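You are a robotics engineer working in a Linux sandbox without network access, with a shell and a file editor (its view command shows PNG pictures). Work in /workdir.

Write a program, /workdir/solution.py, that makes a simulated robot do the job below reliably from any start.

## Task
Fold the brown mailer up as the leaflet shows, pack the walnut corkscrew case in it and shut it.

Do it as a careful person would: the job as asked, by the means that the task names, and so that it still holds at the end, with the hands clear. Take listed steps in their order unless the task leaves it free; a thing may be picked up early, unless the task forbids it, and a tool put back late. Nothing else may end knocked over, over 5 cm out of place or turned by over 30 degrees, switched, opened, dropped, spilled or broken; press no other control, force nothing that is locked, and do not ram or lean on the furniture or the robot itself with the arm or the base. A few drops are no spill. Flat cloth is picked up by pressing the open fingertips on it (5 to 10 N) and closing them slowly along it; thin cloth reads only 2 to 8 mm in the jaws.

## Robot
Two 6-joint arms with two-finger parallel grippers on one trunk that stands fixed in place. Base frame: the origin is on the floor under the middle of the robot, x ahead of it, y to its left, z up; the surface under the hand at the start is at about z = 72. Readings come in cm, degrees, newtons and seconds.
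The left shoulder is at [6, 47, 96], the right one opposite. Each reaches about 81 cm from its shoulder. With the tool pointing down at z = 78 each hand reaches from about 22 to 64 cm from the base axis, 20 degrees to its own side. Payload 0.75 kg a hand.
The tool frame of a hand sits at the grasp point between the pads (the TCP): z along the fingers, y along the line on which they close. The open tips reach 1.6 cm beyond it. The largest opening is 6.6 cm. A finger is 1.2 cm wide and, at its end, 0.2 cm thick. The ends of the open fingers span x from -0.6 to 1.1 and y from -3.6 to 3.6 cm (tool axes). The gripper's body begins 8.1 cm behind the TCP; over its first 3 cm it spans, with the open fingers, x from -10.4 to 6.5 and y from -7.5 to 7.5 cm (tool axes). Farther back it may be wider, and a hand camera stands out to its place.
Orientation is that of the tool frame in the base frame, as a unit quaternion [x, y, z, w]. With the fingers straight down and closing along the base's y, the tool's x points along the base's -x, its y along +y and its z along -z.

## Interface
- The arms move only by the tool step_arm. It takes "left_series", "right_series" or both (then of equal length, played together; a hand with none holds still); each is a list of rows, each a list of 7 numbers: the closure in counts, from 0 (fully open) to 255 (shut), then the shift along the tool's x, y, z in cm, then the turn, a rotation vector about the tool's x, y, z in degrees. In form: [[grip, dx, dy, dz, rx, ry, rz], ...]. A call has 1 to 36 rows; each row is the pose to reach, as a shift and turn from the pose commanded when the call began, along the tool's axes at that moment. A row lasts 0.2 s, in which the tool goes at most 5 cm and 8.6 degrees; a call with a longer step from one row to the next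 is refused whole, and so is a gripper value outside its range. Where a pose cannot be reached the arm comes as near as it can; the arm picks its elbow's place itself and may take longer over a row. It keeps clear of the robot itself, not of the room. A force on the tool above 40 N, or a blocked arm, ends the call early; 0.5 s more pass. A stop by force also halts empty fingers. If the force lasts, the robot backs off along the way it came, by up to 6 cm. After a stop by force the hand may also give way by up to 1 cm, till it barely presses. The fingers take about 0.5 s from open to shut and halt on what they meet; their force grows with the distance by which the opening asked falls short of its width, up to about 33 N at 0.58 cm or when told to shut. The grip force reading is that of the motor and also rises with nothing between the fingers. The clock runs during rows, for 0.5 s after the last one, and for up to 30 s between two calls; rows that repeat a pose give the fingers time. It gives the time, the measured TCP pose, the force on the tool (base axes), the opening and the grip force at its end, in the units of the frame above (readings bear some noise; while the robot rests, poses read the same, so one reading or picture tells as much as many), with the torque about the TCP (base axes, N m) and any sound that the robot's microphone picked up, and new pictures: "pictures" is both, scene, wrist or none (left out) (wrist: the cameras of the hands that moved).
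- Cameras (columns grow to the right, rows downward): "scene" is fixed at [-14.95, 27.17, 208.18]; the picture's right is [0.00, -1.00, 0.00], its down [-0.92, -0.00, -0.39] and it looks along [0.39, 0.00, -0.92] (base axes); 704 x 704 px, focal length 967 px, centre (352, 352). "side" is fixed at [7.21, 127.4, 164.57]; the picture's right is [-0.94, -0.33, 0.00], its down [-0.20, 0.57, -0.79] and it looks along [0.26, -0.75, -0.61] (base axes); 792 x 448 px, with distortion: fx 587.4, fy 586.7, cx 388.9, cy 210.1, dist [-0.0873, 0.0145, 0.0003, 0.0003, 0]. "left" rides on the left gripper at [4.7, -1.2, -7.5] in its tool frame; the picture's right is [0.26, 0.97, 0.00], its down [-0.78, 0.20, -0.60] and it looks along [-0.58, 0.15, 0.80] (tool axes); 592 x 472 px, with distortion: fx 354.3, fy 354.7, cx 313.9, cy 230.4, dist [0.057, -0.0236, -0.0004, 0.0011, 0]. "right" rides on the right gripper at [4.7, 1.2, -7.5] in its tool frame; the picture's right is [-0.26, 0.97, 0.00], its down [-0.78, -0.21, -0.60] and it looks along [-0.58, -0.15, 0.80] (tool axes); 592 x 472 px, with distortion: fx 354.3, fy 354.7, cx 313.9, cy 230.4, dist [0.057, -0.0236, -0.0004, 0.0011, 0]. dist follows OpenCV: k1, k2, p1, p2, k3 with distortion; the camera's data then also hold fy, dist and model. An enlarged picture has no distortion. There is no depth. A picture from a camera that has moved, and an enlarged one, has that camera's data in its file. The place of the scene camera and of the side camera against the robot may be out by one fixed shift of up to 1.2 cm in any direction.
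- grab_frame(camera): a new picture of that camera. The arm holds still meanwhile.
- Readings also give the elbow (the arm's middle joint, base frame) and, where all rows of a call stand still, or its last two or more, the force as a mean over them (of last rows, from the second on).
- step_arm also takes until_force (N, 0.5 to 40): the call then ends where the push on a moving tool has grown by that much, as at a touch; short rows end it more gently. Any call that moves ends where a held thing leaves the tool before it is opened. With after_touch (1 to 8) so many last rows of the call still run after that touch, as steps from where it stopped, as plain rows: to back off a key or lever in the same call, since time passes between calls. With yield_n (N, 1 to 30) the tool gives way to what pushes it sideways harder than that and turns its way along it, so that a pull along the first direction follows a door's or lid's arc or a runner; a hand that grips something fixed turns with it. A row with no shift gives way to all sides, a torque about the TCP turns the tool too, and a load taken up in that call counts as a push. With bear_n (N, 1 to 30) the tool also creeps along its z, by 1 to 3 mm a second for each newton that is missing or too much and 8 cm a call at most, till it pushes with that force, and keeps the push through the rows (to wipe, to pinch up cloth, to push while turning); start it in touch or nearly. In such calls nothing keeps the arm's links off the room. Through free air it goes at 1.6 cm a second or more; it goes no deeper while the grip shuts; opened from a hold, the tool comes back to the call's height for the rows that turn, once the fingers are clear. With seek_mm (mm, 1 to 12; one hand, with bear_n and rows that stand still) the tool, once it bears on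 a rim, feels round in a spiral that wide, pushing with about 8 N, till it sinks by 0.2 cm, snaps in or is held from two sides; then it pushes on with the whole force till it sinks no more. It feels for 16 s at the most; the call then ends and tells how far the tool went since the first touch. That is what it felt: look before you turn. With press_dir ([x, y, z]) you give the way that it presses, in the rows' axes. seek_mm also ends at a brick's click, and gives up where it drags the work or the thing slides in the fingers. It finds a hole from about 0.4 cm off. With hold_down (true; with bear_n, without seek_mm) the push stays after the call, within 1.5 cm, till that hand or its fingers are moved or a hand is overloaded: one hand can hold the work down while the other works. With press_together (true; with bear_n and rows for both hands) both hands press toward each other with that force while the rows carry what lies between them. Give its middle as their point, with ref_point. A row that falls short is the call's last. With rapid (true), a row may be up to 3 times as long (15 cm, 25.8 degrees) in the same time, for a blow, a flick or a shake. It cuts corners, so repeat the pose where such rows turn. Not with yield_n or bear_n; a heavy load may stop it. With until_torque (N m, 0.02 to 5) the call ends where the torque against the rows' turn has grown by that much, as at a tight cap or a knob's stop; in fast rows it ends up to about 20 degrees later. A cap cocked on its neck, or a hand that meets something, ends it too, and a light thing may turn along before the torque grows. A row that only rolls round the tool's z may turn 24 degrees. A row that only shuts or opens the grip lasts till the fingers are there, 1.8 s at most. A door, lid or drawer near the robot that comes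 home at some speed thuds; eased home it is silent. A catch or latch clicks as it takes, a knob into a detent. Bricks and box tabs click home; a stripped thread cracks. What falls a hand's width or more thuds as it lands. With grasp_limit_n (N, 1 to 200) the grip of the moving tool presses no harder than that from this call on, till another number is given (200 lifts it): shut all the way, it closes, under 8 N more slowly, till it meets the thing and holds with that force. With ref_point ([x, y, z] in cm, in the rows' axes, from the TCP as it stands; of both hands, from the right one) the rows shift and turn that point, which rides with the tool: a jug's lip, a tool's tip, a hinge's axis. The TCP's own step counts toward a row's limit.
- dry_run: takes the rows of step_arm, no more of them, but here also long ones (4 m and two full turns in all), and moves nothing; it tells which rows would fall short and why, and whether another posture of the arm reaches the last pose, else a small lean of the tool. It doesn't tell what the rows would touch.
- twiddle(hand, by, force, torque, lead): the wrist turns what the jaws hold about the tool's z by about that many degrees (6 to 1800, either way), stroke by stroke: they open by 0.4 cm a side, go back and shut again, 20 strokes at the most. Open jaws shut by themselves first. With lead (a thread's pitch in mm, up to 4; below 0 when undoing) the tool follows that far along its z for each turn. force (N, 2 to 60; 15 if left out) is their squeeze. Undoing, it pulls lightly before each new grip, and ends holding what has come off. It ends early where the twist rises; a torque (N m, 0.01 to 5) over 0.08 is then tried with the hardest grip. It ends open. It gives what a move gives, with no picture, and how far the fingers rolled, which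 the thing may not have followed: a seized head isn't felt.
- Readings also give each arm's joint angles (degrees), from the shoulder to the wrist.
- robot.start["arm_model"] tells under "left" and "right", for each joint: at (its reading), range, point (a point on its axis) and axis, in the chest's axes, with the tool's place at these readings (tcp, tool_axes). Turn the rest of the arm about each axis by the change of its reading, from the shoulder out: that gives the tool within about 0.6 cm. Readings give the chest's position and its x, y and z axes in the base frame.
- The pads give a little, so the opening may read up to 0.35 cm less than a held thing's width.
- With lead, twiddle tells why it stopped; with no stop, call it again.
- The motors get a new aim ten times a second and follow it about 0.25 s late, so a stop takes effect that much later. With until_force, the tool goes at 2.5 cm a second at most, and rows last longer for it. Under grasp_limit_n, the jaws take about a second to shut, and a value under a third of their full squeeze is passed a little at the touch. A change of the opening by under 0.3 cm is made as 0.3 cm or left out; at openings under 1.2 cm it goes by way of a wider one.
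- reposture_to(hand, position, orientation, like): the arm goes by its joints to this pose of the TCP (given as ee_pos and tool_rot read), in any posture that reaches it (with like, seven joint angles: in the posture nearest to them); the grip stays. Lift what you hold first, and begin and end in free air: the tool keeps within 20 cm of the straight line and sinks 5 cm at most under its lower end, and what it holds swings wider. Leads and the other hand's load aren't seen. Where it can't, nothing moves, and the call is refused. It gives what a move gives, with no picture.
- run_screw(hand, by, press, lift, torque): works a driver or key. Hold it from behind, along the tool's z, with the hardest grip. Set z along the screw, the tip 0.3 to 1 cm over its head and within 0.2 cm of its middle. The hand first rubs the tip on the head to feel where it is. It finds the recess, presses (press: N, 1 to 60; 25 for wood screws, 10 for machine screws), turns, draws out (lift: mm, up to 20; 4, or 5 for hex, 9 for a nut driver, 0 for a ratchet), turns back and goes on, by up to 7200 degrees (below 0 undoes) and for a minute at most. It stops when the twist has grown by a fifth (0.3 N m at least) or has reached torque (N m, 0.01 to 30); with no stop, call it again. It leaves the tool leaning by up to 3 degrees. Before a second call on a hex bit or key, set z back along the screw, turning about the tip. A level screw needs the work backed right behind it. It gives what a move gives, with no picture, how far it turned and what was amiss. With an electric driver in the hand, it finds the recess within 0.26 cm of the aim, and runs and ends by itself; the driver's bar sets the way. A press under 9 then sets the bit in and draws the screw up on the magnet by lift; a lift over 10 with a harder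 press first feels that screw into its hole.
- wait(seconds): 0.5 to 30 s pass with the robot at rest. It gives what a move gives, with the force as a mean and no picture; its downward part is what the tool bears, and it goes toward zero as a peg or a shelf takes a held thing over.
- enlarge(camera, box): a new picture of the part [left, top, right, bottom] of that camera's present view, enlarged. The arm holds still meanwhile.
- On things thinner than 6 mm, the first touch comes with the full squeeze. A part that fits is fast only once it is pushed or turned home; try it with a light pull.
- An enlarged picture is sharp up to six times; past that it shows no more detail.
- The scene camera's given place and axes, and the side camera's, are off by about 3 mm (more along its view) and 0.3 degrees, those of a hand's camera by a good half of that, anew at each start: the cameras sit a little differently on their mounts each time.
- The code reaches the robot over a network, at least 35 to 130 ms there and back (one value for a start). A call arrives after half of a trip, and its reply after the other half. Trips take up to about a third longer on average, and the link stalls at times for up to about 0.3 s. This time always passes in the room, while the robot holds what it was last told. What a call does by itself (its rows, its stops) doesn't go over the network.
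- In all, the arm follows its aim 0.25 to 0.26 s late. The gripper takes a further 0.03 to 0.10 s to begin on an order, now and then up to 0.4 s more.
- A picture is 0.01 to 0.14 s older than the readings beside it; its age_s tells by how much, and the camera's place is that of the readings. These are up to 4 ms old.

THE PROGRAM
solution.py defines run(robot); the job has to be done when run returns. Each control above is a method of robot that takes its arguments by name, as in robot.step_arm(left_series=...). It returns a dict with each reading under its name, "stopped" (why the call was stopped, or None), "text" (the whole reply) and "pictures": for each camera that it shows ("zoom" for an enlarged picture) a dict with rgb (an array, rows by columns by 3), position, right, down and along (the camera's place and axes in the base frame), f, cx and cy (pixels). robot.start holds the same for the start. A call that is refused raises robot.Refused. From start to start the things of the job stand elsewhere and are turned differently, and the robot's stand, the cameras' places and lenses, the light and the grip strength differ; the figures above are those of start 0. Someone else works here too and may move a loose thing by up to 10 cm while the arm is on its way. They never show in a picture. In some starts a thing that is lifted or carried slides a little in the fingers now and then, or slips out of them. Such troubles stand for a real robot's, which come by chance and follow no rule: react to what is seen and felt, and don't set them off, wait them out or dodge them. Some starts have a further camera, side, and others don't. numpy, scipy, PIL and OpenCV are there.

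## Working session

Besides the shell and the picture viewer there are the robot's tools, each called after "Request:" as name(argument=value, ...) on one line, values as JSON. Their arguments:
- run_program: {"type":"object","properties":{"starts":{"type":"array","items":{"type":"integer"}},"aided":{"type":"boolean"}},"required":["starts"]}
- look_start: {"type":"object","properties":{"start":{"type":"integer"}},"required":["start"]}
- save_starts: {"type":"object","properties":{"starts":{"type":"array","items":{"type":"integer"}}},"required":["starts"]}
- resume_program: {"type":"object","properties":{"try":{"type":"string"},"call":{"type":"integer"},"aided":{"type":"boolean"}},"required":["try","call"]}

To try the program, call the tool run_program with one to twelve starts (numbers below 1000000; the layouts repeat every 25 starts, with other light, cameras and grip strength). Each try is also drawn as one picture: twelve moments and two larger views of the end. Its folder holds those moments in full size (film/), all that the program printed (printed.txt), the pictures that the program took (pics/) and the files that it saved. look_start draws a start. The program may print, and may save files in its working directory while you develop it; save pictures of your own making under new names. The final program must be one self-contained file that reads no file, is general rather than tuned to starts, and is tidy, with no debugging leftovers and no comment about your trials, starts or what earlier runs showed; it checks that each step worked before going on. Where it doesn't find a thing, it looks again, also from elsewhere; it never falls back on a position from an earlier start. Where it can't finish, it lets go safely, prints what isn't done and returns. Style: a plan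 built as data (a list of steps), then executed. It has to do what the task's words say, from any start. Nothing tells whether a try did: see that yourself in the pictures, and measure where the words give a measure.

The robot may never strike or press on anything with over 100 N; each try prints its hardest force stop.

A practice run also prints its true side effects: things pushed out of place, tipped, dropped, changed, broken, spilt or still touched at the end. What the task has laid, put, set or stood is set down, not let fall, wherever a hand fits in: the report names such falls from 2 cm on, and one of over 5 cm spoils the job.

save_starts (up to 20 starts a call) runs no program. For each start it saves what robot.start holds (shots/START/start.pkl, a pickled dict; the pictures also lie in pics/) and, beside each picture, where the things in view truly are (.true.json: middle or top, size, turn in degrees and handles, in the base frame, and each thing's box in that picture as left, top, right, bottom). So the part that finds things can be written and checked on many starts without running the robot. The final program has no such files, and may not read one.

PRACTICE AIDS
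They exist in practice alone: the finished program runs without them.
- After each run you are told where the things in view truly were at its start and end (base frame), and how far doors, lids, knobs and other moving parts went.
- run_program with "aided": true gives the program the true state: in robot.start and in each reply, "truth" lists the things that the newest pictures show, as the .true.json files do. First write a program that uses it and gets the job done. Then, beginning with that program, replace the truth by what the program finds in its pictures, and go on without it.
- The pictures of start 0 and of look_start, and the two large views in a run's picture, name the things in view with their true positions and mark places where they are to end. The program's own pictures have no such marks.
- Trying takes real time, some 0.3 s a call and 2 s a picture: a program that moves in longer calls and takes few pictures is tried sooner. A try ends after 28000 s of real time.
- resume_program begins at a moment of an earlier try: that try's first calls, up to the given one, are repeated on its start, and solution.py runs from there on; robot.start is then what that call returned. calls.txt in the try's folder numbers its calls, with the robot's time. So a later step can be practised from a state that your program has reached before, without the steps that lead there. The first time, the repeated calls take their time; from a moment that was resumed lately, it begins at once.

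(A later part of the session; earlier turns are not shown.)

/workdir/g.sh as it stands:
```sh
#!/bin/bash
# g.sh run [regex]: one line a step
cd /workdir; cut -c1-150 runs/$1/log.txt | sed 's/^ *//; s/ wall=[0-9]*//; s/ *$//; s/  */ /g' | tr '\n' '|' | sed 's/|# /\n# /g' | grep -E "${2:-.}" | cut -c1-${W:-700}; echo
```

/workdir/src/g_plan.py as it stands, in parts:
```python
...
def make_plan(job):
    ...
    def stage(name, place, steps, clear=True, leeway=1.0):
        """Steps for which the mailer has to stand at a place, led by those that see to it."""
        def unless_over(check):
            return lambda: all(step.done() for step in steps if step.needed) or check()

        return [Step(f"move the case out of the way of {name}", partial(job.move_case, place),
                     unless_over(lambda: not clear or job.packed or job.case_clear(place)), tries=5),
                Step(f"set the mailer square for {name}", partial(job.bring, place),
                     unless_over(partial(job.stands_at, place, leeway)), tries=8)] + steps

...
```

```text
truly, at the start (base frame, cm): brown mailer middle [38.2, 11.8, 72.1], turned -90.0 degrees; walnut corkscrew case middle [39.7, -17.5, 73.4], turned -24.0 degrees; brown mailer inside top [38.6, 11.8, 72.3], turned -90.0 degrees; brown mailer right inner wall middle [38.2, -4.9, 72.1], turned to 0.0 degrees (shut 90.0, open 0.0); brown mailer right wall top middle [38.2, -2.2, 72.1], turned to 0.0 degrees (shut 90.0, open 0.0); brown mailer right front ear middle [30.8, 1.1, 72.1], turned to -0.0 degrees (shut 90.0, open 0.0); brown mailer right outer wall middle [38.2, 0.5, 72.1], turned to -0.0 degrees (shut 90.0, open 0.0); brown mailer front wall middle [30.7, 11.8, 72.1], turned to 0.0 degrees (shut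 90.0, open 0.0); brown mailer left front ear middle [30.8, 22.5, 72.1], turned to -0.0 degrees (shut 90.0, open 0.0); brown mailer left outer wall middle [38.2, 23.0, 72.1], turned to -0.0 degrees (shut 90.0, open 0.0); brown mailer right back ear middle [45.6, 1.1, 72.1], turned to 0.0 degrees (shut 90.0, open 0.0); brown mailer left wall top middle [38.2, 25.8, 72.1], turned to -0.0 degrees (shut 90.0, open 0.0); brown mailer left inner wall middle [38.2, 28.4, 72.1], turned to 0.0 degrees (shut 90.0, open 0.0); brown mailer left back ear middle [45.6, 22.5, 72.1], turned to 0.0 degrees (shut 90.0, open 0.0); brown mailer back wall middle [45.8, 11.8, 72.1], turned to -0.0 degrees (shut 90.0, open 0.0); brown mailer right lid wing middle [53.3, 2.4, 72.1], turned to 0.0 degrees (shut 90.0, open 0.0)
truly, at the end (base frame, cm): brown mailer middle [41.0, 2.0, 72.1], turned -90.0 degrees; walnut corkscrew case middle [41.5, 1.7, 73.7], turned 89.0 degrees; brown mailer inside top [41.4, 2.0, 72.3], turned -90.0 degrees; grooved oak batten middle [48.0, 54.0, 81.1], turned -90.0 degrees; brown mailer left wall top middle [41.0, 10.5, 77.0], turned to 81.0 degrees (shut 90.0, open 0.0); oval beech biscuit middle [29.9, 56.6, 73.7], turned -90.0 degrees; brown mailer left front ear middle [38.1, 10.5, 74.4], turned to 89.4 degrees (shut 90.0, open 0.0); oval beech biscuit middle [34.3, 56.6, 73.7], turned -90.0 degrees; brown mailer left outer wall middle [41.0, 10.9, 74.6], turned to 89.5 degrees (shut 90.0, open 0.0); brown mailer left inner wall middle [41.0, 10.1, 74.7], turned to 98.1 degrees (shut 90.0, open 0.0); oval beech biscuit middle [38.7, 56.6, 73.7], turned -90.0 degrees; brown mailer left lid wing middle [41.0, 9.5, 75.0], turned to 97.4 degrees (shut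 90.0, open 0.0); brown mailer right wall top middle [41.1, -6.5, 77.0], turned to 81.2 degrees (shut 90.0, open 0.0); grooved oak batten middle [55.0, 54.0, 81.1], turned -90.0 degrees; brown mailer left back ear middle [43.9, 10.5, 74.4], turned to 89.4 degrees (shut 90.0, open 0.0); oval beech biscuit middle [43.1, 56.6, 73.7], turned -90.0 degrees
truly, parts that move: brown mailer right inner wall turns from 90 (shut) to 0 (open) degrees: 0 at the start, 0 to 108.1 on the way, 97.8 at the end; brown mailer right wall top turns from 90 (shut) to 0 (open) degrees: 0 at the start, -0.9 to 97.6 on the way, 81.2 at the end; brown mailer right front ear turns from 90 (shut) to 0 (open) degrees: -0 at the start, -25.7 to 167.1 on the way, 89.4 at the end; brown mailer right outer wall turns from 90 (shut) to 0 (open) degrees: -0 at the start, -0.4 to 90.6 on the way, 89.5 at the end; brown mailer front wall turns from 90 (shut) to 0 (open) degrees: 0 at the start, 0 to 145.4 on the way, 89.3 at the end; brown mailer left front ear turns from 90 (shut) to 0 (open) degrees: -0 at the start, -25.7 to 167.6 on the way, 89.4 at the end; brown mailer left outer wall turns from 90 (shut) to 0 (open) degrees: -0 at the start, -0 to 91.3 on the way, 89.5 at the end; brown mailer right back ear turns from 90 (shut) to 0 (open) degrees: 0 at the start, -30.9 to 148.5 on the way, 89.4 at the end
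Done: the case is in the mailer and the mailer is shut.

start 136: the program ran to its end; ended at 1148 s after 509 calls; force stops 0; side effects: none; picture: runs/090_start136/film.png
truly, at the start (base frame, cm): brown mailer middle [36.6, 15.6, 72.1], turned -62.0 degrees; walnut corkscrew case middle [55.6, -7.8, 73.4], turned -121.0 degrees; brown mailer inside top [37.0, 15.7, 72.3], turned -62.0 degrees; brown mailer right front ear middle [35.1, 2.6, 72.1], turned to -0.0 degrees (shut 90.0, open 0.0); brown mailer right inner wall middle [44.5, 0.9, 72.1], turned to 0.0 degrees (shut 90.0, open 0.0); brown mailer right wall top middle [43.2, 3.2, 72.1], turned to 0.0 degrees (shut 90.0, open 0.0); brown mailer right outer wall middle [41.9, 5.6, 72.1], turned to -0.0 degrees (shut 90.0, open 0.0); brown mailer left back ear middle [38.1, 28.5, 72.1], turned to 0.0 degrees (shut 90.0, open 0.0); brown mailer left lid wing middle [45.5, 30.9, 72.1], turned to 0.0 degrees (shut 90.0, open 0.0); brown mailer left outer wall middle [31.3, 25.5, 72.1], turned to -0.0 degrees (shut 90.0, open 0.0); brown mailer left wall top middle [30.1, 27.9, 72.1], turned to -0.0 degrees (shut 90.0, open 0.0); brown mailer left inner wall middle [28.8, 30.2, 72.1], turned to 0.0 degrees (shut 90.0, open 0.0); brown mailer back wall middle [43.3, 19.1, 72.1], turned to -0.0 degrees (shut 90.0, open 0.0); brown mailer front wall middle [30.0, 12.0, 72.1], turned to 0.0 degrees (shut 90.0, open 0.0); brown mailer lid middle [49.8, 22.6, 72.1], turned to -0.0 degrees (shut 90.0, open 0.0); brown mailer left front ear middle [25.1, 21.5, 72.1], turned to -0.0 degrees (shut 90.0, open 0.0)
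truly, at the end (base frame, cm): brown mailer middle [40.5, 1.6, 72.1], turned -90.0 degrees; walnut corkscrew case middle [41.1, 1.2, 73.7], turned -92.0 degrees; brown mailer inside top [40.9, 1.6, 72.3], turned -90.0 degrees; brown mailer left wall top middle [40.5, 10.1, 77.0], turned to 81.2 degrees (shut 90.0, open 0.0); brown mailer left front ear middle [37.5, 10.1, 74.4], turned to 89.4 degrees (shut 90.0, open 0.0); brown mailer right wall top middle [40.5, -6.9, 77.0], turned to 81.2 degrees (shut 90.0, open 0.0); brown mailer left outer wall middle [40.5, 10.5, 74.6], turned to 89.5 degrees (shut 90.0, open 0.0); brown mailer left inner wall middle [40.5, 9.7, 74.7], turned to 97.9 degrees (shut 90.0, open 0.0); brown mailer left lid wing middle [40.5, 9.1, 75.0], turned to 97.8 degrees (shut 90.0, open 0.0); brown mailer right front ear middle [37.6, -6.9, 74.4], turned to 89.4 degrees (shut 90.0, open 0.0); brown mailer left back ear middle [43.4, 10.1, 74.4], turned to 89.4 degrees (shut 90.0, open 0.0); brown mailer right outer wall middle [40.5, -7.3, 74.6], turned to 89.5 degrees (shut 90.0, open 0.0); brown mailer right inner wall middle [40.5, -6.5, 74.7], turned to 97.9 degrees (shut 90.0, open 0.0); brown mailer right lid wing middle [40.5, -5.9, 75.0], turned to 98.0 degrees (shut 90.0, open 0.0); brown mailer right back ear middle [43.4, -6.9, 74.4], turned to 89.4 degrees (shut 90.0, open 0.0); grooved oak batten middle [48.0, 64.0, 81.1], turned -90.0 degrees
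truly, parts that move: brown mailer right front ear turns from 90 (shut) to 0 (open) degrees: -0 at the start, -27.3 to 160.7 on the way, 89.4 at the end; brown mailer right inner wall turns from 90 (shut) to 0 (open) degrees: 0 at the start, 0 to 109.9 on the way, 97.9 at the end; brown mailer right wall top turns from 90 (shut) to 0 (open) degrees: 0 at the start, -0.9 to 98.3 on the way, 81.2 at the end; brown mailer right outer wall turns from 90 (shut) to 0 (open) degrees: -0 at the start, -0.3 to 90.7 on the way, 89.5 at the end; brown mailer left back ear turns from 90 (shut) to 0 (open) degrees: 0 at the start, -32.9 to 156.2 on the way, 89.4 at the end; brown mailer left lid wing turns from 90 (shut) to 0 (open) degrees: 0 at the start, -0.1 to 172 on the way, 97.8 at the end; brown mailer left outer wall turns from 90 (shut) to 0 (open) degrees: -0 at the start, -0 to 90.7 on the way, 89.5 at the end; brown mailer left wall top turns from 90 (shut) to 0 (open) degrees: -0 at the start, -0 to 98 on the way, 81.2 at the end
Done: the case is in the mailer and the mailer is shut.

start 138: the program ran to its end; ended at 1071 s after 452 calls; force stops 0; side effects: none; picture: runs/090_start138/film.png
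truly, at the start (base frame, cm): brown mailer middle [34.7, 7.7, 72.1], turned -81.0 degrees; walnut corkscrew case middle [55.5, -11.3, 73.4], turned 104.0 degrees; brown mailer inside top [35.1, 7.7, 72.3], turned -81.0 degrees; brown mailer left back ear middle [40.4, 19.4, 72.1], turned to 0.0 degrees (shut 90.0, open 0.0); brown mailer left outer wall middle [33.0, 18.8, 72.1], turned to -0.0 degrees (shut 90.0, open 0.0); brown mailer left wall top middle [32.6, 21.5, 72.1], turned to -0.0 degrees (shut 90.0, open 0.0); brown mailer back wall middle [42.1, 8.8, 72.1], turned to -0.0 degrees (shut 90.0, open 0.0); brown mailer left inner wall middle [32.2, 24.1, 72.1], turned to 0.0 degrees (shut 90.0, open 0.0); brown mailer left lid wing middle [48.1, 19.3, 72.1], turned to 0.0 degrees (shut 90.0, open 0.0); brown mailer right inner wall middle [37.2, -8.8, 72.1], turned to 0.0 degrees (shut 90.0, open 0.0); brown mailer left front ear middle [25.7, 17.1, 72.1], turned to -0.0 degrees (shut 90.0, open 0.0); brown mailer right wall top middle [36.8, -6.1, 72.1], turned to 0.0 degrees (shut 90.0, open 0.0); brown mailer lid middle [49.4, 9.9, 72.1], turned to -0.0 degrees (shut 90.0, open 0.0); brown mailer right front ear middle [29.0, -4.0, 72.1], turned to -0.0 degrees (shut 90.0, open 0.0); brown mailer right outer wall middle [36.4, -3.4, 72.1], turned to -0.0 degrees (shut 90.0, open 0.0); brown mailer front wall middle [27.2, 6.5, 72.1], turned to 0.0 degrees (shut 90.0, open 0.0)
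truly, at the end (base frame, cm): brown mailer middle [40.0, 1.8, 72.1], turned -87.0 degrees; walnut corkscrew case middle [40.4, 1.5, 73.7], turned 91.0 degrees; brown mailer inside top [40.4, 1.8, 72.3], turned -87.0 degrees; brown mailer left wall top middle [39.5, 10.3, 77.0], turned to 82.1 degrees (shut 90.0, open 0.0); grooved oak batten middle [43.0, 59.0, 81.1], turned -90.0 degrees; brown mailer left front ear middle [36.6, 10.1, 74.4], turned to 89.4 degrees (shut 90.0, open 0.0); brown mailer left outer wall middle [39.5, 10.6, 74.6], turned to 89.5 degrees (shut 90.0, open 0.0); brown mailer left inner wall middle [39.6, 9.9, 74.7], turned to 96.9 degrees (shut 90.0, open 0.0); brown mailer left lid wing middle [39.6, 9.2, 75.0], turned to 97.9 degrees (shut 90.0, open 0.0); brown mailer right wall top middle [40.4, -6.7, 77.0], turned to 82.1 degrees (shut 90.0, open 0.0); brown mailer left back ear middle [42.4, 10.4, 74.4], turned to 89.4 degrees (shut 90.0, open 0.0); brown mailer right front ear middle [37.5, -6.9, 74.4], turned to 89.4 degrees (shut 90.0, open 0.0); grooved oak batten middle [50.0, 59.0, 81.1], turned -90.0 degrees; brown mailer right outer wall middle [40.5, -7.1, 74.6], turned to 89.5 degrees (shut 90.0, open 0.0); brown mailer right inner wall middle [40.4, -6.4, 74.7], turned to 96.9 degrees (shut 90.0, open 0.0); brown mailer right lid wing middle [40.4, -5.7, 75.0], turned to 97.9 degrees (shut 90.0, open 0.0)
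truly, parts that move: brown mailer left back ear turns from 90 (shut) to 0 (open) degrees: 0 at the start, -30.9 to 158.1 on the way, 89.4 at the end; brown mailer left outer wall turns from 90 (shut) to 0 (open) degrees: -0 at the start, -0 to 90.8 on the way, 89.5 at the end; brown mailer left wall top turns from 90 (shut) to 0 (open) degrees: -0 at the start, -0 to 99 on the way, 82.1 at the end; brown mailer back wall turns from 90 (shut) to 0 (open) degrees: -0 at the start, -0 to 149.1 on the way, 91.2 at the end; brown mailer left inner wall turns from 90 (shut) to 0 (open) degrees: 0 at the start, 0 to 109.4 on the way, 96.9 at the end; brown mailer left lid wing turns from 90 (shut) to 0 (open) degrees: 0 at the start, -0.3 to 172 on the way, 97.9 at the end; brown mailer right inner wall turns from 90 (shut) to 0 (open) degrees: 0 at the start, 0 to 109.8 on the way, 96.9 at the end; brown mailer left front ear turns from 90 (shut) to 0 (open) degrees: -0 at the start, -27.9 to 166.6 on the way, 89.4 at the end
Done: the case is in the mailer and the mailer is shut.

start 141: the program ran to its end; ended at 1273 s after 542 calls; force stops 0; side effects: none; picture: runs/090_start141/film.png
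truly, at the start (base frame, cm): brown mailer middle [34.7, 10.4, 72.1], turned -79.0 degrees; walnut corkscrew case middle [50.5, -5.2, 73.4], turned 175.0 degrees; brown mailer inside top [35.1, 10.5, 72.3], turned -79.0 degrees; brown mailer left back ear middle [39.9, 22.3, 72.1], turned to 0.0 degrees (shut 90.0, open 0.0); brown mailer left lid wing middle [47.7, 22.6, 72.1], turned to 0.0 degrees (shut 90.0, open 0.0); brown mailer left outer wall middle [32.5, 21.4, 72.1], turned to -0.0 degrees (shut 90.0, open 0.0); brown mailer left wall top middle [32.0, 24.1, 72.1], turned to -0.0 degrees (shut 90.0, open 0.0); brown mailer left inner wall middle [31.5, 26.7, 72.1], turned to 0.0 degrees (shut 90.0, open 0.0); brown mailer back wall middle [42.1, 11.9, 72.1], turned to -0.0 degrees (shut 90.0, open 0.0); brown mailer lid middle [49.4, 13.3, 72.1], turned to -0.0 degrees (shut 90.0, open 0.0); brown mailer left front ear middle [25.4, 19.5, 72.1], turned to -0.0 degrees (shut 90.0, open 0.0); brown mailer tuck flap middle [56.3, 14.6, 72.1], turned to 0.0 degrees (shut 90.0, open 0.0); brown mailer front wall middle [27.3, 9.0, 72.1], turned to 0.0 degrees (shut 90.0, open 0.0); brown mailer right lid wing middle [51.3, 4.1, 72.1], turned to 0.0 degrees (shut 90.0, open 0.0); brown mailer right back ear middle [44.1, 1.3, 72.1], turned to 0.0 degrees (shut 90.0, open 0.0); brown mailer right outer wall middle [36.9, -0.6, 72.1], turned to -0.0 degrees (shut 90.0, open 0.0)
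truly, at the end (base frame, cm): brown mailer middle [39.5, 1.5, 72.1], turned -89.0 degrees; walnut corkscrew case middle [39.9, 1.3, 73.7], turned -90.0 degrees; brown mailer inside top [39.9, 1.5, 72.3], turned -89.0 degrees; brown mailer left wall top middle [39.4, 10.0, 77.0], turned to 80.9 degrees (shut 90.0, open 0.0); grooved oak batten middle [43.0, 59.0, 81.1], turned -90.0 degrees; brown mailer left front ear middle [36.4, 10.0, 74.4], turned to 89.5 degrees (shut 90.0, open 0.0); brown mailer left outer wall middle [39.4, 10.4, 74.6], turned to 89.5 degrees (shut 90.0, open 0.0); brown mailer left inner wall middle [39.4, 9.6, 74.7], turned to 98.1 degrees (shut 90.0, open 0.0); brown mailer left lid wing middle [39.4, 9.0, 75.0], turned to 97.3 degrees (shut 90.0, open 0.0); brown mailer right wall top middle [39.6, -7.0, 77.0], turned to 79.0 degrees (shut 90.0, open 0.0); brown mailer left back ear middle [42.3, 10.0, 74.4], turned to 89.4 degrees (shut 90.0, open 0.0); brown mailer right front ear middle [36.6, -7.0, 74.4], turned to 89.4 degrees (shut 90.0, open 0.0); grooved oak batten middle [50.0, 59.0, 81.1], turned -90.0 degrees; brown mailer right outer wall middle [39.6, -7.3, 74.6], turned to 89.5 degrees (shut 90.0, open 0.0); brown mailer right inner wall middle [39.6, -6.6, 74.8], turned to 100.0 degrees (shut 90.0, open 0.0); brown mailer right lid wing middle [39.6, -6.0, 75.0], turned to 97.9 degrees (shut 90.0, open 0.0)
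truly, parts that move: brown mailer left back ear turns from 90 (shut) to 0 (open) degrees: 0 at the start, -30 to 154.2 on the way, 89.4 at the end; brown mailer left lid wing turns from 90 (shut) to 0 (open) degrees: 0 at the start, -0.6 to 172 on the way, 97.3 at the end; brown mailer left outer wall turns from 90 (shut) to 0 (open) degrees: -0 at the start, -0 to 90.7 on the way, 89.5 at the end; brown mailer left wall top turns from 90 (shut) to 0 (open) degrees: -0 at the start, -0 to 99 on the way, 80.9 at the end; brown mailer left inner wall turns from 90 (shut) to 0 (open) degrees: 0 at the start, 0 to 109.6 on the way, 98.1 at the end; brown mailer back wall turns from 90 (shut) to 0 (open) degrees: -0 at the start, -0 to 148.9 on the way, 91.2 at the end; brown mailer lid turns from 90 (shut) to 0 (open) degrees: -0 at the start, -8.7 to 91.5 on the way, 91.5 at the end; brown mailer left front ear turns from 90 (shut) to 0 (open) degrees: -0 at the start, -27.9 to 164.6 on the way, 89.5 at the end
Done: the case is in the mailer and the mailer is shut.

start 143: the program ran to its end; ended at 1047 s after 430 calls; force stops 0; side effects: none; picture: runs/090_start143/film.png
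truly, at the start (base frame, cm): brown mailer middle [34.6, 10.1, 72.1], turned -90.0 degrees; walnut corkscrew case middle [54.7, -15.9, 73.4], turned -177.0 degrees; brown mailer inside top [35.0, 10.1, 72.3], turned -90.0 degrees; brown mailer left outer wall middle [34.5, 21.4, 72.1], turned to -0.0 degrees (shut 90.0, open 0.0); brown mailer left back ear middle [42.0, 20.9, 72.1], turned to 0.0 degrees (shut 90.0, open 0.0); brown mailer left wall top middle [34.5, 24.1, 72.1], turned to -0.0 degrees (shut 90.0, open 0.0); brown mailer right inner wall middle [34.7, -6.5, 72.1], turned to 0.0 degrees (shut 90.0, open 0.0); brown mailer back wall middle [42.2, 10.2, 72.1], turned to -0.0 degrees (shut 90.0, open 0.0); brown mailer right wall top middle [34.7, -3.8, 72.1], turned to 0.0 degrees (shut 90.0, open 0.0); brown mailer left inner wall middle [34.5, 26.8, 72.1], turned to 0.0 degrees (shut 90.0, open 0.0); brown mailer left front ear middle [27.1, 20.8, 72.1], turned to -0.0 degrees (shut 90.0, open 0.0); brown mailer right outer wall middle [34.7, -1.1, 72.1], turned to -0.0 degrees (shut 90.0, open 0.0); brown mailer left lid wing middle [49.6, 19.6, 72.1], turned to 0.0 degrees (shut 90.0, open 0.0); brown mailer front wall middle [27.1, 10.1, 72.1], turned to 0.0 degrees (shut 90.0, open 0.0); brown mailer right front ear middle [27.2, -0.6, 72.1], turned to -0.0 degrees (shut 90.0, open 0.0); brown mailer lid middle [49.5, 10.2, 72.1], turned to -0.0 degrees (shut 90.0, open 0.0)
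truly, at the end (base frame, cm): brown mailer middle [41.0, 1.8, 72.1], turned -88.0 degrees; walnut corkscrew case middle [41.5, 1.7, 73.7], turned -89.0 degrees; brown mailer inside top [41.4, 1.9, 72.3], turned -88.0 degrees; grooved oak batten middle [48.0, 54.0, 81.1], turned -90.0 degrees; brown mailer left wall top middle [40.7, 10.4, 77.0], turned to 82.7 degrees (shut 90.0, open 0.0); brown mailer left front ear middle [37.7, 10.2, 74.4], turned to 89.4 degrees (shut 90.0, open 0.0); oval beech biscuit middle [29.9, 56.6, 73.7], turned -90.0 degrees; brown mailer left outer wall middle [40.7, 10.7, 74.6], turned to 89.4 degrees (shut 90.0, open 0.0); oval beech biscuit middle [34.3, 56.6, 73.7], turned -90.0 degrees; brown mailer left inner wall middle [40.7, 10.0, 74.7], turned to 96.4 degrees (shut 90.0, open 0.0); brown mailer left lid wing middle [40.8, 9.3, 75.0], turned to 98.0 degrees (shut 90.0, open 0.0); brown mailer right wall top middle [41.3, -6.7, 77.0], turned to 84.0 degrees (shut 90.0, open 0.0); oval beech biscuit middle [38.7, 56.6, 73.7], turned -90.0 degrees; brown mailer left back ear middle [43.6, 10.4, 74.4], turned to 89.4 degrees (shut 90.0, open 0.0); grooved oak batten middle [55.0, 54.0, 81.1], turned -90.0 degrees; brown mailer right front ear middle [38.3, -6.8, 74.4], turned to 89.4 degrees (shut 90.0, open 0.0)
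truly, parts that move: brown mailer left outer wall turns from 90 (shut) to 0 (open) degrees: -0 at the start, -0 to 90.8 on the way, 89.4 at the end; brown mailer left back ear turns from 90 (shut) to 0 (open) degrees: 0 at the start, -29.9 to 162.3 on the way, 89.4 at the end; brown mailer left wall top turns from 90 (shut) to 0 (open) degrees: -0 at the start, -0 to 98.8 on the way, 82.7 at the end; brown mailer right inner wall turns from 90 (shut) to 0 (open) degrees: 0 at the start, 0 to 109.9 on the way, 95.1 at the end; brown mailer back wall turns from 90 (shut) to 0 (open) degrees: -0 at the start, -0 to 148.9 on the way, 91.2 at the end; brown mailer right wall top turns from 90 (shut) to 0 (open) degrees: 0 at the start, -0.7 to 98.4 on the way, 84 at the end; brown mailer left inner wall turns from 90 (shut) to 0 (open) degrees: 0 at the start, 0 to 110 on the way, 96.4 at the end; brown mailer left front ear turns from 90 (shut) to 0 (open) degrees: -0 at the start, -25 to 164.9 on the way, 89.4 at the end
Done: the case is in the mailer and the mailer is shut.

start 145: the program ran to its end; ended at 1052 s after 443 calls; force stops 0; side effects: none; picture: runs/090_start145/film.png
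truly, at the start (base frame, cm): brown mailer middle [32.7, 11.6, 72.1], turned -111.0 degrees; walnut corkscrew case middle [49.4, -10.0, 73.4], turned -103.0 degrees; brown mailer inside top [33.1, 11.4, 72.3], turned -111.0 degrees; brown mailer left inner wall middle [38.6, 27.1, 72.1], turned to 0.0 degrees (shut 90.0, open 0.0); brown mailer left wall top middle [37.7, 24.7, 72.1], turned to -0.0 degrees (shut 90.0, open 0.0); brown mailer left back ear middle [43.4, 18.9, 72.1], turned to 0.0 degrees (shut 90.0, open 0.0); brown mailer left outer wall middle [36.7, 22.1, 72.1], turned to -0.0 degrees (shut 90.0, open 0.0); brown mailer left lid wing middle [50.1, 15.0, 72.1], turned to 0.0 degrees (shut 90.0, open 0.0); brown mailer left front ear middle [29.6, 24.2, 72.1], turned to -0.0 degrees (shut 90.0, open 0.0); brown mailer back wall middle [39.8, 8.9, 72.1], turned to -0.0 degrees (shut 90.0, open 0.0); brown mailer lid middle [46.7, 6.3, 72.1], turned to -0.0 degrees (shut 90.0, open 0.0); brown mailer right inner wall middle [26.8, -4.0, 72.1], turned to 0.0 degrees (shut 90.0, open 0.0); brown mailer right back ear middle [35.8, -1.1, 72.1], turned to 0.0 degrees (shut 90.0, open 0.0); brown mailer right wall top middle [27.7, -1.5, 72.1], turned to 0.0 degrees (shut 90.0, open 0.0); brown mailer front wall middle [25.7, 14.3, 72.1], turned to 0.0 degrees (shut 90.0, open 0.0); brown mailer right outer wall middle [28.7, 1.1, 72.1], turned to -0.0 degrees (shut 90.0, open 0.0)
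truly, at the end (base frame, cm): brown mailer middle [39.3, 1.1, 72.1], turned -89.0 degrees; walnut corkscrew case middle [39.5, 1.1, 73.7], turned -90.0 degrees; brown mailer inside top [39.7, 1.1, 72.3], turned -89.0 degrees; brown mailer left wall top middle [39.2, 9.6, 77.0], turned to 82.3 degrees (shut 90.0, open 0.0); grooved oak batten middle [43.0, 59.0, 81.1], turned -90.0 degrees; brown mailer left front ear middle [36.2, 9.5, 74.4], turned to 89.5 degrees (shut 90.0, open 0.0); brown mailer left outer wall middle [39.2, 9.9, 74.6], turned to 89.5 degrees (shut 90.0, open 0.0); brown mailer left inner wall middle [39.2, 9.2, 74.7], turned to 96.7 degrees (shut 90.0, open 0.0); brown mailer right wall top middle [39.4, -7.5, 77.0], turned to 82.3 degrees (shut 90.0, open 0.0); brown mailer left lid wing middle [39.2, 8.5, 75.0], turned to 97.8 degrees (shut 90.0, open 0.0); brown mailer left back ear middle [42.1, 9.6, 74.4], turned to 89.4 degrees (shut 90.0, open 0.0); brown mailer right front ear middle [36.4, -7.5, 74.4], turned to 89.4 degrees (shut 90.0, open 0.0); brown mailer right outer wall middle [39.4, -7.8, 74.6], turned to 89.5 degrees (shut 90.0, open 0.0); grooved oak batten middle [50.0, 59.0, 81.1], turned -90.0 degrees; brown mailer right inner wall middle [39.4, -7.1, 74.7], turned to 96.8 degrees (shut 90.0, open 0.0); brown mailer right lid wing middle [39.4, -6.4, 75.0], turned to 97.8 degrees (shut 90.0, open 0.0)
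truly, parts that move: brown mailer left inner wall turns from 90 (shut) to 0 (open) degrees: 0 at the start, 0 to 109.7 on the way, 96.7 at the end; brown mailer left wall top turns from 90 (shut) to 0 (open) degrees: -0 at the start, -0 to 98.8 on the way, 82.3 at the end; brown mailer left back ear turns from 90 (shut) to 0 (open) degrees: 0 at the start, -32 to 161.3 on the way, 89.4 at the end; brown mailer left outer wall turns from 90 (shut) to 0 (open) degrees: -0 at the start, -0 to 90.7 on the way, 89.5 at the end; brown mailer left lid wing turns from 90 (shut) to 0 (open) degrees: 0 at the start, -0.4 to 172 on the way, 97.8 at the end; brown mailer left front ear turns from 90 (shut) to 0 (open) degrees: -0 at the start, -27.9 to 162.1 on the way, 89.5 at the end; brown mailer back wall turns from 90 (shut) to 0 (open) degrees: -0 at the start, -0 to 149.4 on the way, 91.2 at the end; brown mailer lid turns from 90 (shut) to 0 (open) degrees: -0 at the start, -8.1 to 91.5 on the way, 91.5 at the end
Done: the case is in the mailer and the mailer is shut.

start 146: the program ran to its end; ended at 1069 s after 452 calls; force stops 0; side effects: none; picture: runs/090_start146/film.png
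truly, at the start (base frame, cm): brown mailer middle [30.7, 8.2, 72.1], turned -58.0 degrees; walnut corkscrew case middle [46.4, -10.3, 73.4], turned -119.0 degrees; brown mailer inside top [31.0, 8.4, 72.3], turned -58.0 degrees; brown mailer left back ear middle [31.2, 21.2, 72.1], turned to 0.0 degrees (shut 90.0, open 0.0); brown mailer left lid wing middle [38.4, 24.2, 72.1], turned to 0.0 degrees (shut 90.0, open 0.0); brown mailer back wall middle [37.1, 12.2, 72.1], turned to -0.0 degrees (shut 90.0, open 0.0); brown mailer lid middle [43.3, 16.2, 72.1], turned to -0.0 degrees (shut 90.0, open 0.0); brown mailer left outer wall middle [24.7, 17.7, 72.1], turned to -0.0 degrees (shut 90.0, open 0.0); brown mailer left wall top middle [23.2, 20.0, 72.1], turned to -0.0 degrees (shut 90.0, open 0.0); brown mailer left inner wall middle [21.8, 22.3, 72.1], turned to -0.0 degrees (shut 90.0, open 0.0); brown mailer tuck flap middle [49.3, 19.9, 72.1], turned to 0.0 degrees (shut 90.0, open 0.0); brown mailer left front ear middle [18.7, 13.3, 72.1], turned to -0.0 degrees (shut 90.0, open 0.0); brown mailer right lid wing middle [48.4, 8.3, 72.1], turned to 0.0 degrees (shut 90.0, open 0.0); brown mailer right back ear middle [42.6, 3.1, 72.1], turned to 0.0 degrees (shut 90.0, open 0.0); brown mailer front wall middle [24.3, 4.2, 72.1], turned to 0.0 degrees (shut 90.0, open 0.0); brown mailer right front ear middle [30.1, -4.8, 72.1], turned to -0.0 degrees (shut 90.0, open 0.0)
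truly, at the end (base frame, cm): brown mailer middle [38.9, 2.0, 72.1], turned -91.0 degrees; walnut corkscrew case middle [39.2, 1.6, 73.7], turned -93.0 degrees; brown mailer inside top [39.3, 1.9, 72.3], turned -91.0 degrees; brown mailer left wall top middle [39.1, 10.5, 77.0], turned to 80.7 degrees (shut 90.0, open 0.0); grooved oak batten middle [43.0, 59.0, 81.1], turned -90.0 degrees; brown mailer left front ear middle [36.1, 10.5, 74.4], turned to 89.4 degrees (shut 90.0, open 0.0); brown mailer left outer wall middle [39.1, 10.8, 74.6], turned to 89.5 degrees (shut 90.0, open 0.0); brown mailer left inner wall middle [39.1, 10.1, 74.7], turned to 98.3 degrees (shut 90.0, open 0.0); brown mailer right wall top middle [38.6, -6.6, 77.0], turned to 81.5 degrees (shut 90.0, open 0.0); brown mailer left lid wing middle [39.1, 9.4, 75.0], turned to 97.6 degrees (shut 90.0, open 0.0); brown mailer left back ear middle [42.0, 10.4, 74.4], turned to 89.4 degrees (shut 90.0, open 0.0); brown mailer right front ear middle [35.7, -6.5, 74.4], turned to 89.4 degrees (shut 90.0, open 0.0); brown mailer right outer wall middle [38.6, -6.9, 74.6], turned to 89.5 degrees (shut 90.0, open 0.0); grooved oak batten middle [50.0, 59.0, 81.1], turned -90.0 degrees; brown mailer right inner wall middle [38.7, -6.2, 74.7], turned to 97.6 degrees (shut 90.0, open 0.0); brown mailer right lid wing middle [38.7, -5.5, 75.0], turned to 97.8 degrees (shut 90.0, open 0.0)
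truly, parts that move: brown mailer left back ear turns from 90 (shut) to 0 (open) degrees: 0 at the start, -32.4 to 155.6 on the way, 89.4 at the end; brown mailer left lid wing turns from 90 (shut) to 0 (open) degrees: 0 at the start, -0.6 to 172 on the way, 97.6 at the end; brown mailer back wall turns from 90 (shut) to 0 (open) degrees: -0 at the start, -0 to 149.5 on the way, 91.2 at the end; brown mailer lid turns from 90 (shut) to 0 (open) degrees: -0 at the start, -9 to 91.5 on the way, 91.5 at the end; brown mailer left outer wall turns from 90 (shut) to 0 (open) degrees: -0 at the start, -0 to 90.8 on the way, 89.5 at the end; brown mailer left wall top turns from 90 (shut) to 0 (open) degrees: -0 at the start, -0 to 98.6 on the way, 80.7 at the end; brown mailer left inner wall turns from 90 (shut) to 0 (open) degrees: -0 at the start, -0 to 110.6 on the way, 98.3 at the end; brown mailer tuck flap turns from 90 (shut) to 0 (open) degrees: 0 at the start, -2.4 to 117.6 on the way, 88 at the end
Done: the case is in the mailer and the mailer is shut.
```

```bash
cd /workdir; cp -r src src_bak_090; for s in 126 128 132; do echo == $s; W=1500 ./g.sh 090_start$s 'raise the front|FAIL' | sed -E 's/the force on the tool passed its limit at (4.) N[^|]*/\1N/g; s/FAIL <run_path>.Failed: stopped[^|]*//; s/ (lfe|rfe|lbe|rbe|ri|ro|rt)=[-0-9]+//g; s/ g[0-9.]+//g'; done; for r in runs/090_start*; do echo "$(basename $r | cut -c10-) $(grep -c '^#' $r/log.txt): $(grep '^#' $r/log.txt | sed 's/  t=.*//' | sort | uniq -c | awk '$1>1' | sed 's/  */ /g; s/# //; s/set the mailer square for/sq/; s/move the case out of the way of/mv/' | tr '\n' ';') $(grep -E '^ *off' $r/log.txt | tail -1 | grep -o -E '(lid|tuck)=[0-9]+' | tr '\n' ' ') $(grep -o -E 'POSE!\[[^]]*\]|[a-zA-Z]+![-0-9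]+|CASE!|LOOK FAILED' $r/log.txt | sort | uniq -c | tr '\n' ' ' | sed 's/  */ /g')"; done
```

```text
== 126
# raise the front wall t=108 call=80|held R(0.2 0.1 -0.0) F18 @37.5,5.0 -91|lifted L(-0.5 3.1 0.7) F12 H(0.4 -0.4 -0.0)F22 @37.1,4.8 -90|rolled L(-0.2 3.4 1.2) F9 H(0.4 -0.5 -0.0)F21 @37.1,4.8 -90|FAIL <run_path>.Failed: the finger slipped off the edge|=> @37.7,4.3 -89
# raise the front wall t=138 call=96|held R(0.3 0.2 -0.0) F16 @35.6,4.5 -89|lifted L(-0.6 3.0 0.5) F12 H(0.4 -0.4 -0.1)F20 @35.1,4.3 -88|rolled L(-0.0 3.2 1.1) F9 H(0.4 -0.4 -0.1)F19 @35.1,4.2 -88|FAIL <run_path>.Failed: the finger slipped off the edge|=> @35.8,3.7 -88
# raise the front wall t=201 call=132|held R(0.2 0.1 -0.0) F15 @37.7,5.1 -90|lifted L(-0.1 0.4 0.1) F7 H(0.4 -0.3 -0.0)F18 F=4 @37.7,5.1 -90|rolled L(-0.7 0.7 -0.4) F19 H(0.5 -0.2 -0.0)F19 F=10 @38.1,5.1 -92|half L(0.3 0.2 0.0) F12 H(0.5 -0.2 -0.0)F18 F=49 @38.1,5.1 -92|over L(0.3 0.3 0.6) F17 H(0.5 -0.2 -0.0)F21 F=139 @38.1,5.1 -92|dwelt L(0.3 0.4 0.5) F12 H(0.5 -0.2 -0.0)F21 F=142 @38.1,5.1 -92|off H(0.5 -0.2 -0.0)F21 F=84 @38.1,5.2 -92|=> F=84 @38.7,4.6 -92

== 128
# raise the front wall t=105 call=80|held R(0.3 0.1 -0.0) F19 @38.4,4.6 -90|lifted L(0.0 0.1 0.2) F9 H(0.4 -0.1 -0.0)F19 F=4 @38.4,4.6 -90|rolled L(-0.5 0.5 -0.3) F18 H(0.5 -0.1 -0.0)F20 F=9 @38.7,4.7 -92|TXT stopped in row 9 (right hand): 40N||=> F=13 @38.8,4.7 -93
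# raise the front wall t=157 call=107|held R(0.8 1.1 -0.0) F14 @37.1,4.5 -91|lifted L(0.3 0.6 0.2) F7 H(0.8 0.7 -0.1)F14 F=22 @37.1,4.4 -92|rolled L(-0.2 1.6 0.3) F13 H(0.9 0.8 -0.1)F14 F=40 @37.4,4.5 -93|FAIL <run_path>.Failed: the finger slipped off the edge|=> @37.1,4.6 -94
# raise the front wall t=224 call=143|held R(-0.0 0.1 -0.0) F17 @38.3,4.6 -90|lifted L(0.4 0.6 0.2) F7 H(0.2 -0.4 -0.0)F16 F=22 @38.2,4.5 -90|rolled L(0.0 1.5 0.3) F12 H(0.2 -0.4 -0.0)F17 F=41 @38.3,4.5 -91|half L(0.0 0.7 -0.1) F12 H(0.2 -0.4 -0.0)F17 F=62 @38.3,4.6 -91 t1|over L(0.3 0.0 0.5) F25 H(0.2 -0.4 -0.1)F26 F=143 @38.4,4.6 -91|dwelt L(0.2 0.2 0.3) F18 H(0.1 -0.3 -0.1)F24 F=148 @38.4,4.6 -91|off H(0.1 -0.4 -0.1)F23 F=88 @38.4,4.7 -91|=> F=88 @38.2,4.7 -91

== 132
# raise the front wall t=113 call=80|held R(0.3 0.1 -0.1) F15 @38.0,4.1 -87|lifted L(-0.1 0.2 0.1) F8 H(0.5 -0.3 -0.1)F19 F=4 @38.1,4.0 -88|rolled L(-0.5 0.5 -0.4) F17 H(0.6 -0.2 -0.1)F19 F=9 @38.3,4.1 -89|TXT stopped in row 9 (right hand): 40N||=> LOOK FAILED the mailer is not in sight as it should be|=> F=15 @38.7,4.3 -91 POSE![-0.22 0.65 -0.01] CASE!([61.0, -14.1, 73.4], 179.0, 0)
# raise the front wall t=175 call=110|held R(0.4 0.6 -0.1) F15 @37.7,4.3 -90|lifted L(0.4 0.7 0.1) F9 H(0.4 0.0 -0.1)F16 F=23 @37.7,4.3 -90|rolled L(-0.1 1.5 0.1) F12 H(0.5 0.0 -0.1)F15 F=38 @37.9,4.4 -92|FAIL <run_path>.Failed: the finger slipped off the edge|=> @37.9,4.7 -92 POSE![-0.2 0.64 -0.07] CASE!([61.0, -14.1, 73.4], 179.0, 0)
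# raise the front wall t=209 call=127|held R(0.2 0.3 -0.1) F17 @37.1,4.4 -92|lifted L(0.6 0.0 0.1) F9 H(0.3 0.0 -0.1)F17 F=22 @37.1,4.4 -93|rolled L(0.2 1.2 0.3) F13 H(0.3 -0.0 -0.1)F17 F=44 @37.3,4.5 -94 t1|half L(0.0 0.4 -0.2) F13 H(0.3 -0.1 -0.0)F19 F=64 @37.2,4.6 -94 t2|over L(1.0 -0.7 0.5) F19 H(0.2 -0.0 -0.1)F18 F=142 @37.3,4.7 -94|dwelt L(0.9 -0.5 0.3) F14 H(0.2 -0.0 -0.1)F17 F=146 @37.3,4.7 -94|off H(0.2 -0.0 -0.1)F18 F=87 @37.3,4.7 -94|=> F=86 @37.3,4.9 -94 POSE![-0.26 0.59 -0.47] CASE!([61.0, -14.1, 73.4], 179.0, 0)
# close the lid t=1128 call=493|held L(-0.2 0.1 -0.2) F20 B=90 F=90 @40.5,1.3 -91|at R(0.2 0.5 0.3) F4 H(-0.3 0.1 -0.2)F20 B=90 F=90 @40.5,1.3 -91|pushed R(0.6 0.0 -0.2) F9 H(-0.3 0.1 -0.2)F21 B=91 F=90 lid=17 tuck=76 @40.5,1.3 -91|pushed R(0.6 0.7 0.0) F13 H(-0.3 0.0 -0.2)F20 B=91 F=90 lid=22 tuck=109 @40.5,1.3 -91|pushed R(0.7 0.9 -1.3) F21 H(-0.3 0.1 -0.2)F21 B=92 F=90 lid=20 tuck=132 @40.5,1.3 -91|TXT stopped in row 2 (right hand): the held thing left the tool; the commanded pose is now the measured one|pushed R(0.9 -0.9 -3.0) F16 H(-0.3 0.1 -0.2)F20 B=92 F=90 lid=45 tuck=133 @40.2,1.1 -93|TXT stopped in row 13 (right hand): the held thing left the tool; the commanded pose is now the measured one|TXT stopped in row 4 (right hand): 42N||=> lid=42 tuck=75 @38.1,1.1 -89 rt!93 ri!86 POSE![-0.12 0.55 -0.55] (scene: tuck=68)
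# set the mailer square for the lid t=1180 call=518|TXT stopped in row 3 (right hand): 40N||=> lid=37 @40.6,1.7 -90 rt!94 ri!85 POSE![-0.19 0.66 0.09]

125 32:  3 sq the ears and side walls; 3 sq the lid; tuck=88  
126 32:  3 raise the front wall; 3 sq the front wall; lid=92 tuck=88  
127 34:  3 sq the ears and side walls; 2 sq the first ear; 2 sq the lid; lid=92 tuck=88   1 POSE![0.71 0.03 0.29] 
128 35:  3 raise the front wall; 2 sq the ears and side walls; 4 sq the front wall; 2 sq the lid; lid=91 tuck=89  
132 38:  2 close the lid; 3 raise the front wall; 4 sq the ears and side walls; 2 sq the front wall; 3 sq the lid; tuck=88   22 CASE! 1 LOOK FAILED 1 POSE![-0.05 0.62 -0.45] 1 POSE![-0.06 0.63 -0.3 ] 1 POSE![-0.07 0.64 -0.17] 1 POSE![-0.08 0.63 -0.09] 1 POSE![-0.1 0.65 -0.27] 1 POSE![-0.1 0.67 -0.32] 1 POSE![-0.1 0.69 0.08] 1 POSE![-0.11 0.62 -0.5 ] 1 POSE![-0.12 0.55 -0.55] 1 POSE![-0.12 0.63 0. ] 1 POSE![-0.12 0.64 0.1 ] 1 POSE![-0.12 0.66 -0.58] 1 POSE![-0.12 0.67 -0.15] 1 POSE![-0.13 0.62 -0.18] 1 POSE![-0.14 0.62 -0.01] 1 POSE![-0.14 0.64 -0.08] 1 POSE![-0.14 0.65 -0.07] 1 POSE![-0.15 0.66 -0.57] 1 POSE![-0.15 0.69 -0.51] 1 POSE![-0.16 0.59 -0.04] 1 POSE![-0.16 0.7 0.27] 1 POSE![-0.16 0.7 -0.59] 1 POSE![-0.17 0.62 -0.01] 1 POSE![-0.18 0.59 -0.22] 1 POSE![-0.18 0.67 -0.47] 1 POSE![-0.19 0.66 0.09] 1 POSE![-0.19 0.7 -0.63] 1 POSE![-0.2 0.56 -0.4 ] 1 POSE![-0.2 0.64 -0.07] 1 POSE![-0.22 0.65 -0.01] 1 POSE![-0.23 0.51 -0.32] 1 POSE![-0.26 0.59 -0.47] 6 ri!85 1 ri!86 1 rt!93 6 rt!94 
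133 28:  lid=92 tuck=88  
136 34:  3 sq the ears and side walls; 2 sq the lid; lid=92 tuck=88   1 lt!39 
138 30:  2 mv the front wall; 2 sq the ears and side walls; lid=92 tuck=88  
141 37:  2 close the lid; 6 sq the ears and side walls; 2 sq the first ear; 2 sq the lid; lid=92 tuck=88   27 CASE! 
143 28:  lid=92 tuck=88  
145 29:  2 sq the ears and side walls; lid=92 tuck=88  
146 30:  2 sq the ears and side walls; 2 sq the lid; lid=92 tuck=88  
```

```bash
cd /workdir && wc -l src/*.py && cat b.sh && cat src/g_plan.py
```

```text
    99 src/a_geom.py
   244 src/b_arm.py
    67 src/c_model.py
    86 src/c_room.py
   160 src/d_see.py
   271 src/d_track.py
   149 src/e_eyes.py
   804 src/f_job.py
    84 src/g_plan.py
  1964 total
#!/bin/bash
cd /workdir; cat src/[a-y]_*.py dev/devlib.py dev/$1.py > solution.py; python3 -m py_compile solution.py
# ---------------------------------------------------------------- the plan

Step = namedtuple("Step", "name act done creases tries needed", defaults=((), 4, True))


def make_plan(job):
    """The steps in their order; each tells by what was last seen whether it is done."""
    def fold(name, act, crease, least, *creases, tries=4):
        return Step(name, act, lambda: job.angles[crease] >= least, (crease, *creases), tries)

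    def stage(name, place, steps, clear=True, leeway=1.0):
        """Steps for which the mailer has to stand at a place, led by those that see to it."""
        def unless_over(check):
            return lambda: all(step.done() for step in steps if step.needed) or check()

        return [Step(f"move the case out of the way of {name}", partial(job.move_case, place),
                     unless_over(lambda: not clear or job.packed or job.case_clear(place)), tries=5),
                Step(f"set the mailer square for {name}", partial(job.bring, place),
                     unless_over(partial(job.stands_at, place, leeway)), tries=8)] + steps

    def calibrated(hand, place=None):
        return lambda: hand in job.surveyed and (place is None or apart(job.surveyed[hand], place)[0] < 9)

    lying = flat(37.8, max(4.5, job.edge + 19), -90)
    plan = [Step(f"calibrate the {hand} arm", partial(job.survey, hand), calibrated(hand)) for hand in HANDS]
    plan.append(Step("find the case", job.seek_case, job.case_known))
    plan += stage("the front wall", lying, [
        *[Step(f"calibrate the {hand} arm at the place of work", partial(job.survey, hand), calibrated(hand, lying))
          for hand in HANDS],
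        *[Step(f"feel the table with the {hand} hand", partial(job.feel, hand), lambda hand=hand: hand in job.felt)
          for hand in HANDS],
        fold("raise the front wall", partial(job.raise_front, "left"), "front", 76, "left front ear", "right front ear", tries=10)])
    ears = [fold(f"fold in the {hand} {wall} ear", partial(job.fold_ear, hand, wall), f"{hand} {wall} ear", 74)
            for hand in HANDS for wall in ("back", "front")]
    plan += stage("the back wall", flat(34.3, max(2.3, job.edge + 18.5), -86), [
        fold("lift the lid", partial(job.lift_lid, "left"), "back", 24, "lid"),
        Step("raise the back wall", partial(job.raise_back, "left"),
             lambda: job.angles["back"] >= (72 if job.angles["left back ear"] < 25 else 55), ("back", "lid"))])
    plan += stage("the first ear", flat(35.5, max(2.5, job.edge + 18.5), -87), ears[:1], leeway=0.7)
    walls = ears[1:] + [
        Step("set the back wall upright", partial(job.nudge_back, "right"), lambda: job.nudged, ("back", "lid"), needed=False)]
    for hand in HANDS[::-1]:
        walls += [fold(f"raise the {hand} outer wall", partial(job.lift_side, hand), hand + " outer", 32, hand + " top"),
                  Step(f"roll in the {hand} inner wall", partial(job.roll_side, hand), partial(job.locked, hand),
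                       (hand + " outer", hand + " top", hand + " inner"))]
    plan += stage("the ears and side walls", flat(38, 2.5, -89), walls)
    plan += stage("packing", flat(38, 2.5, -89), [Step("pack the case", job.pack, lambda: job.packed, tries=6)], clear=False)
    plan += stage("the lid", flat(40, 1.5, -91), [
        *[fold(f"fold the {hand} wing", partial(job.fold_wing, hand), hand + " wing", 86) for hand in HANDS[::-1]],
        Step("fold the tuck flap", job.fold_tuck, lambda: job.angles["tuck"] >= 36 or job.angles["lid"] >= 66, ("tuck",)),
        fold("close the lid", job.close_lid, "lid", 66, "tuck")])
    return plan + [Step("press the lid home", job.press_lid, lambda: job.pressed and job.angles["lid"] >= 87, ("lid", "tuck"))]


def execute(job, plan):
    """Always do the first step that is not done, and look at what came of it; gives the step that would not work."""
    tried = Counter()
    while True:
        step = next((step for step in plan if (step.needed or tried[step.name] < step.tries) and not step.done()), None)
        if step is None or tried[step.name] >= step.tries:
            return step
        tried[step.name] += 1
        print(step.name)
        try:
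            step.act()
            job.park()
        except (Failed, job.rig.robot.Refused) as why:
            print(f"    stopped: {why}")
            job.recover()
        job.look(*step.creases)


def run(robot):
    job = Job(robot)
    try:
        job.rig.swing({hand: parked(hand) for hand in HANDS})
        job.look()
        stuck = execute(job, make_plan(job))
        if stuck:
            raise Failed(f"could not {stuck.name}")
        print("Done: the case is in the mailer and the mailer is shut.")
    except (Failed, robot.Refused, ArithmeticError, ValueError) as why:
        job.recover()
        print(f"Gave up: {why}. Not done: {'' if job.packed else 'folding the mailer up, packing the case and '}shutting the mailer.")
```

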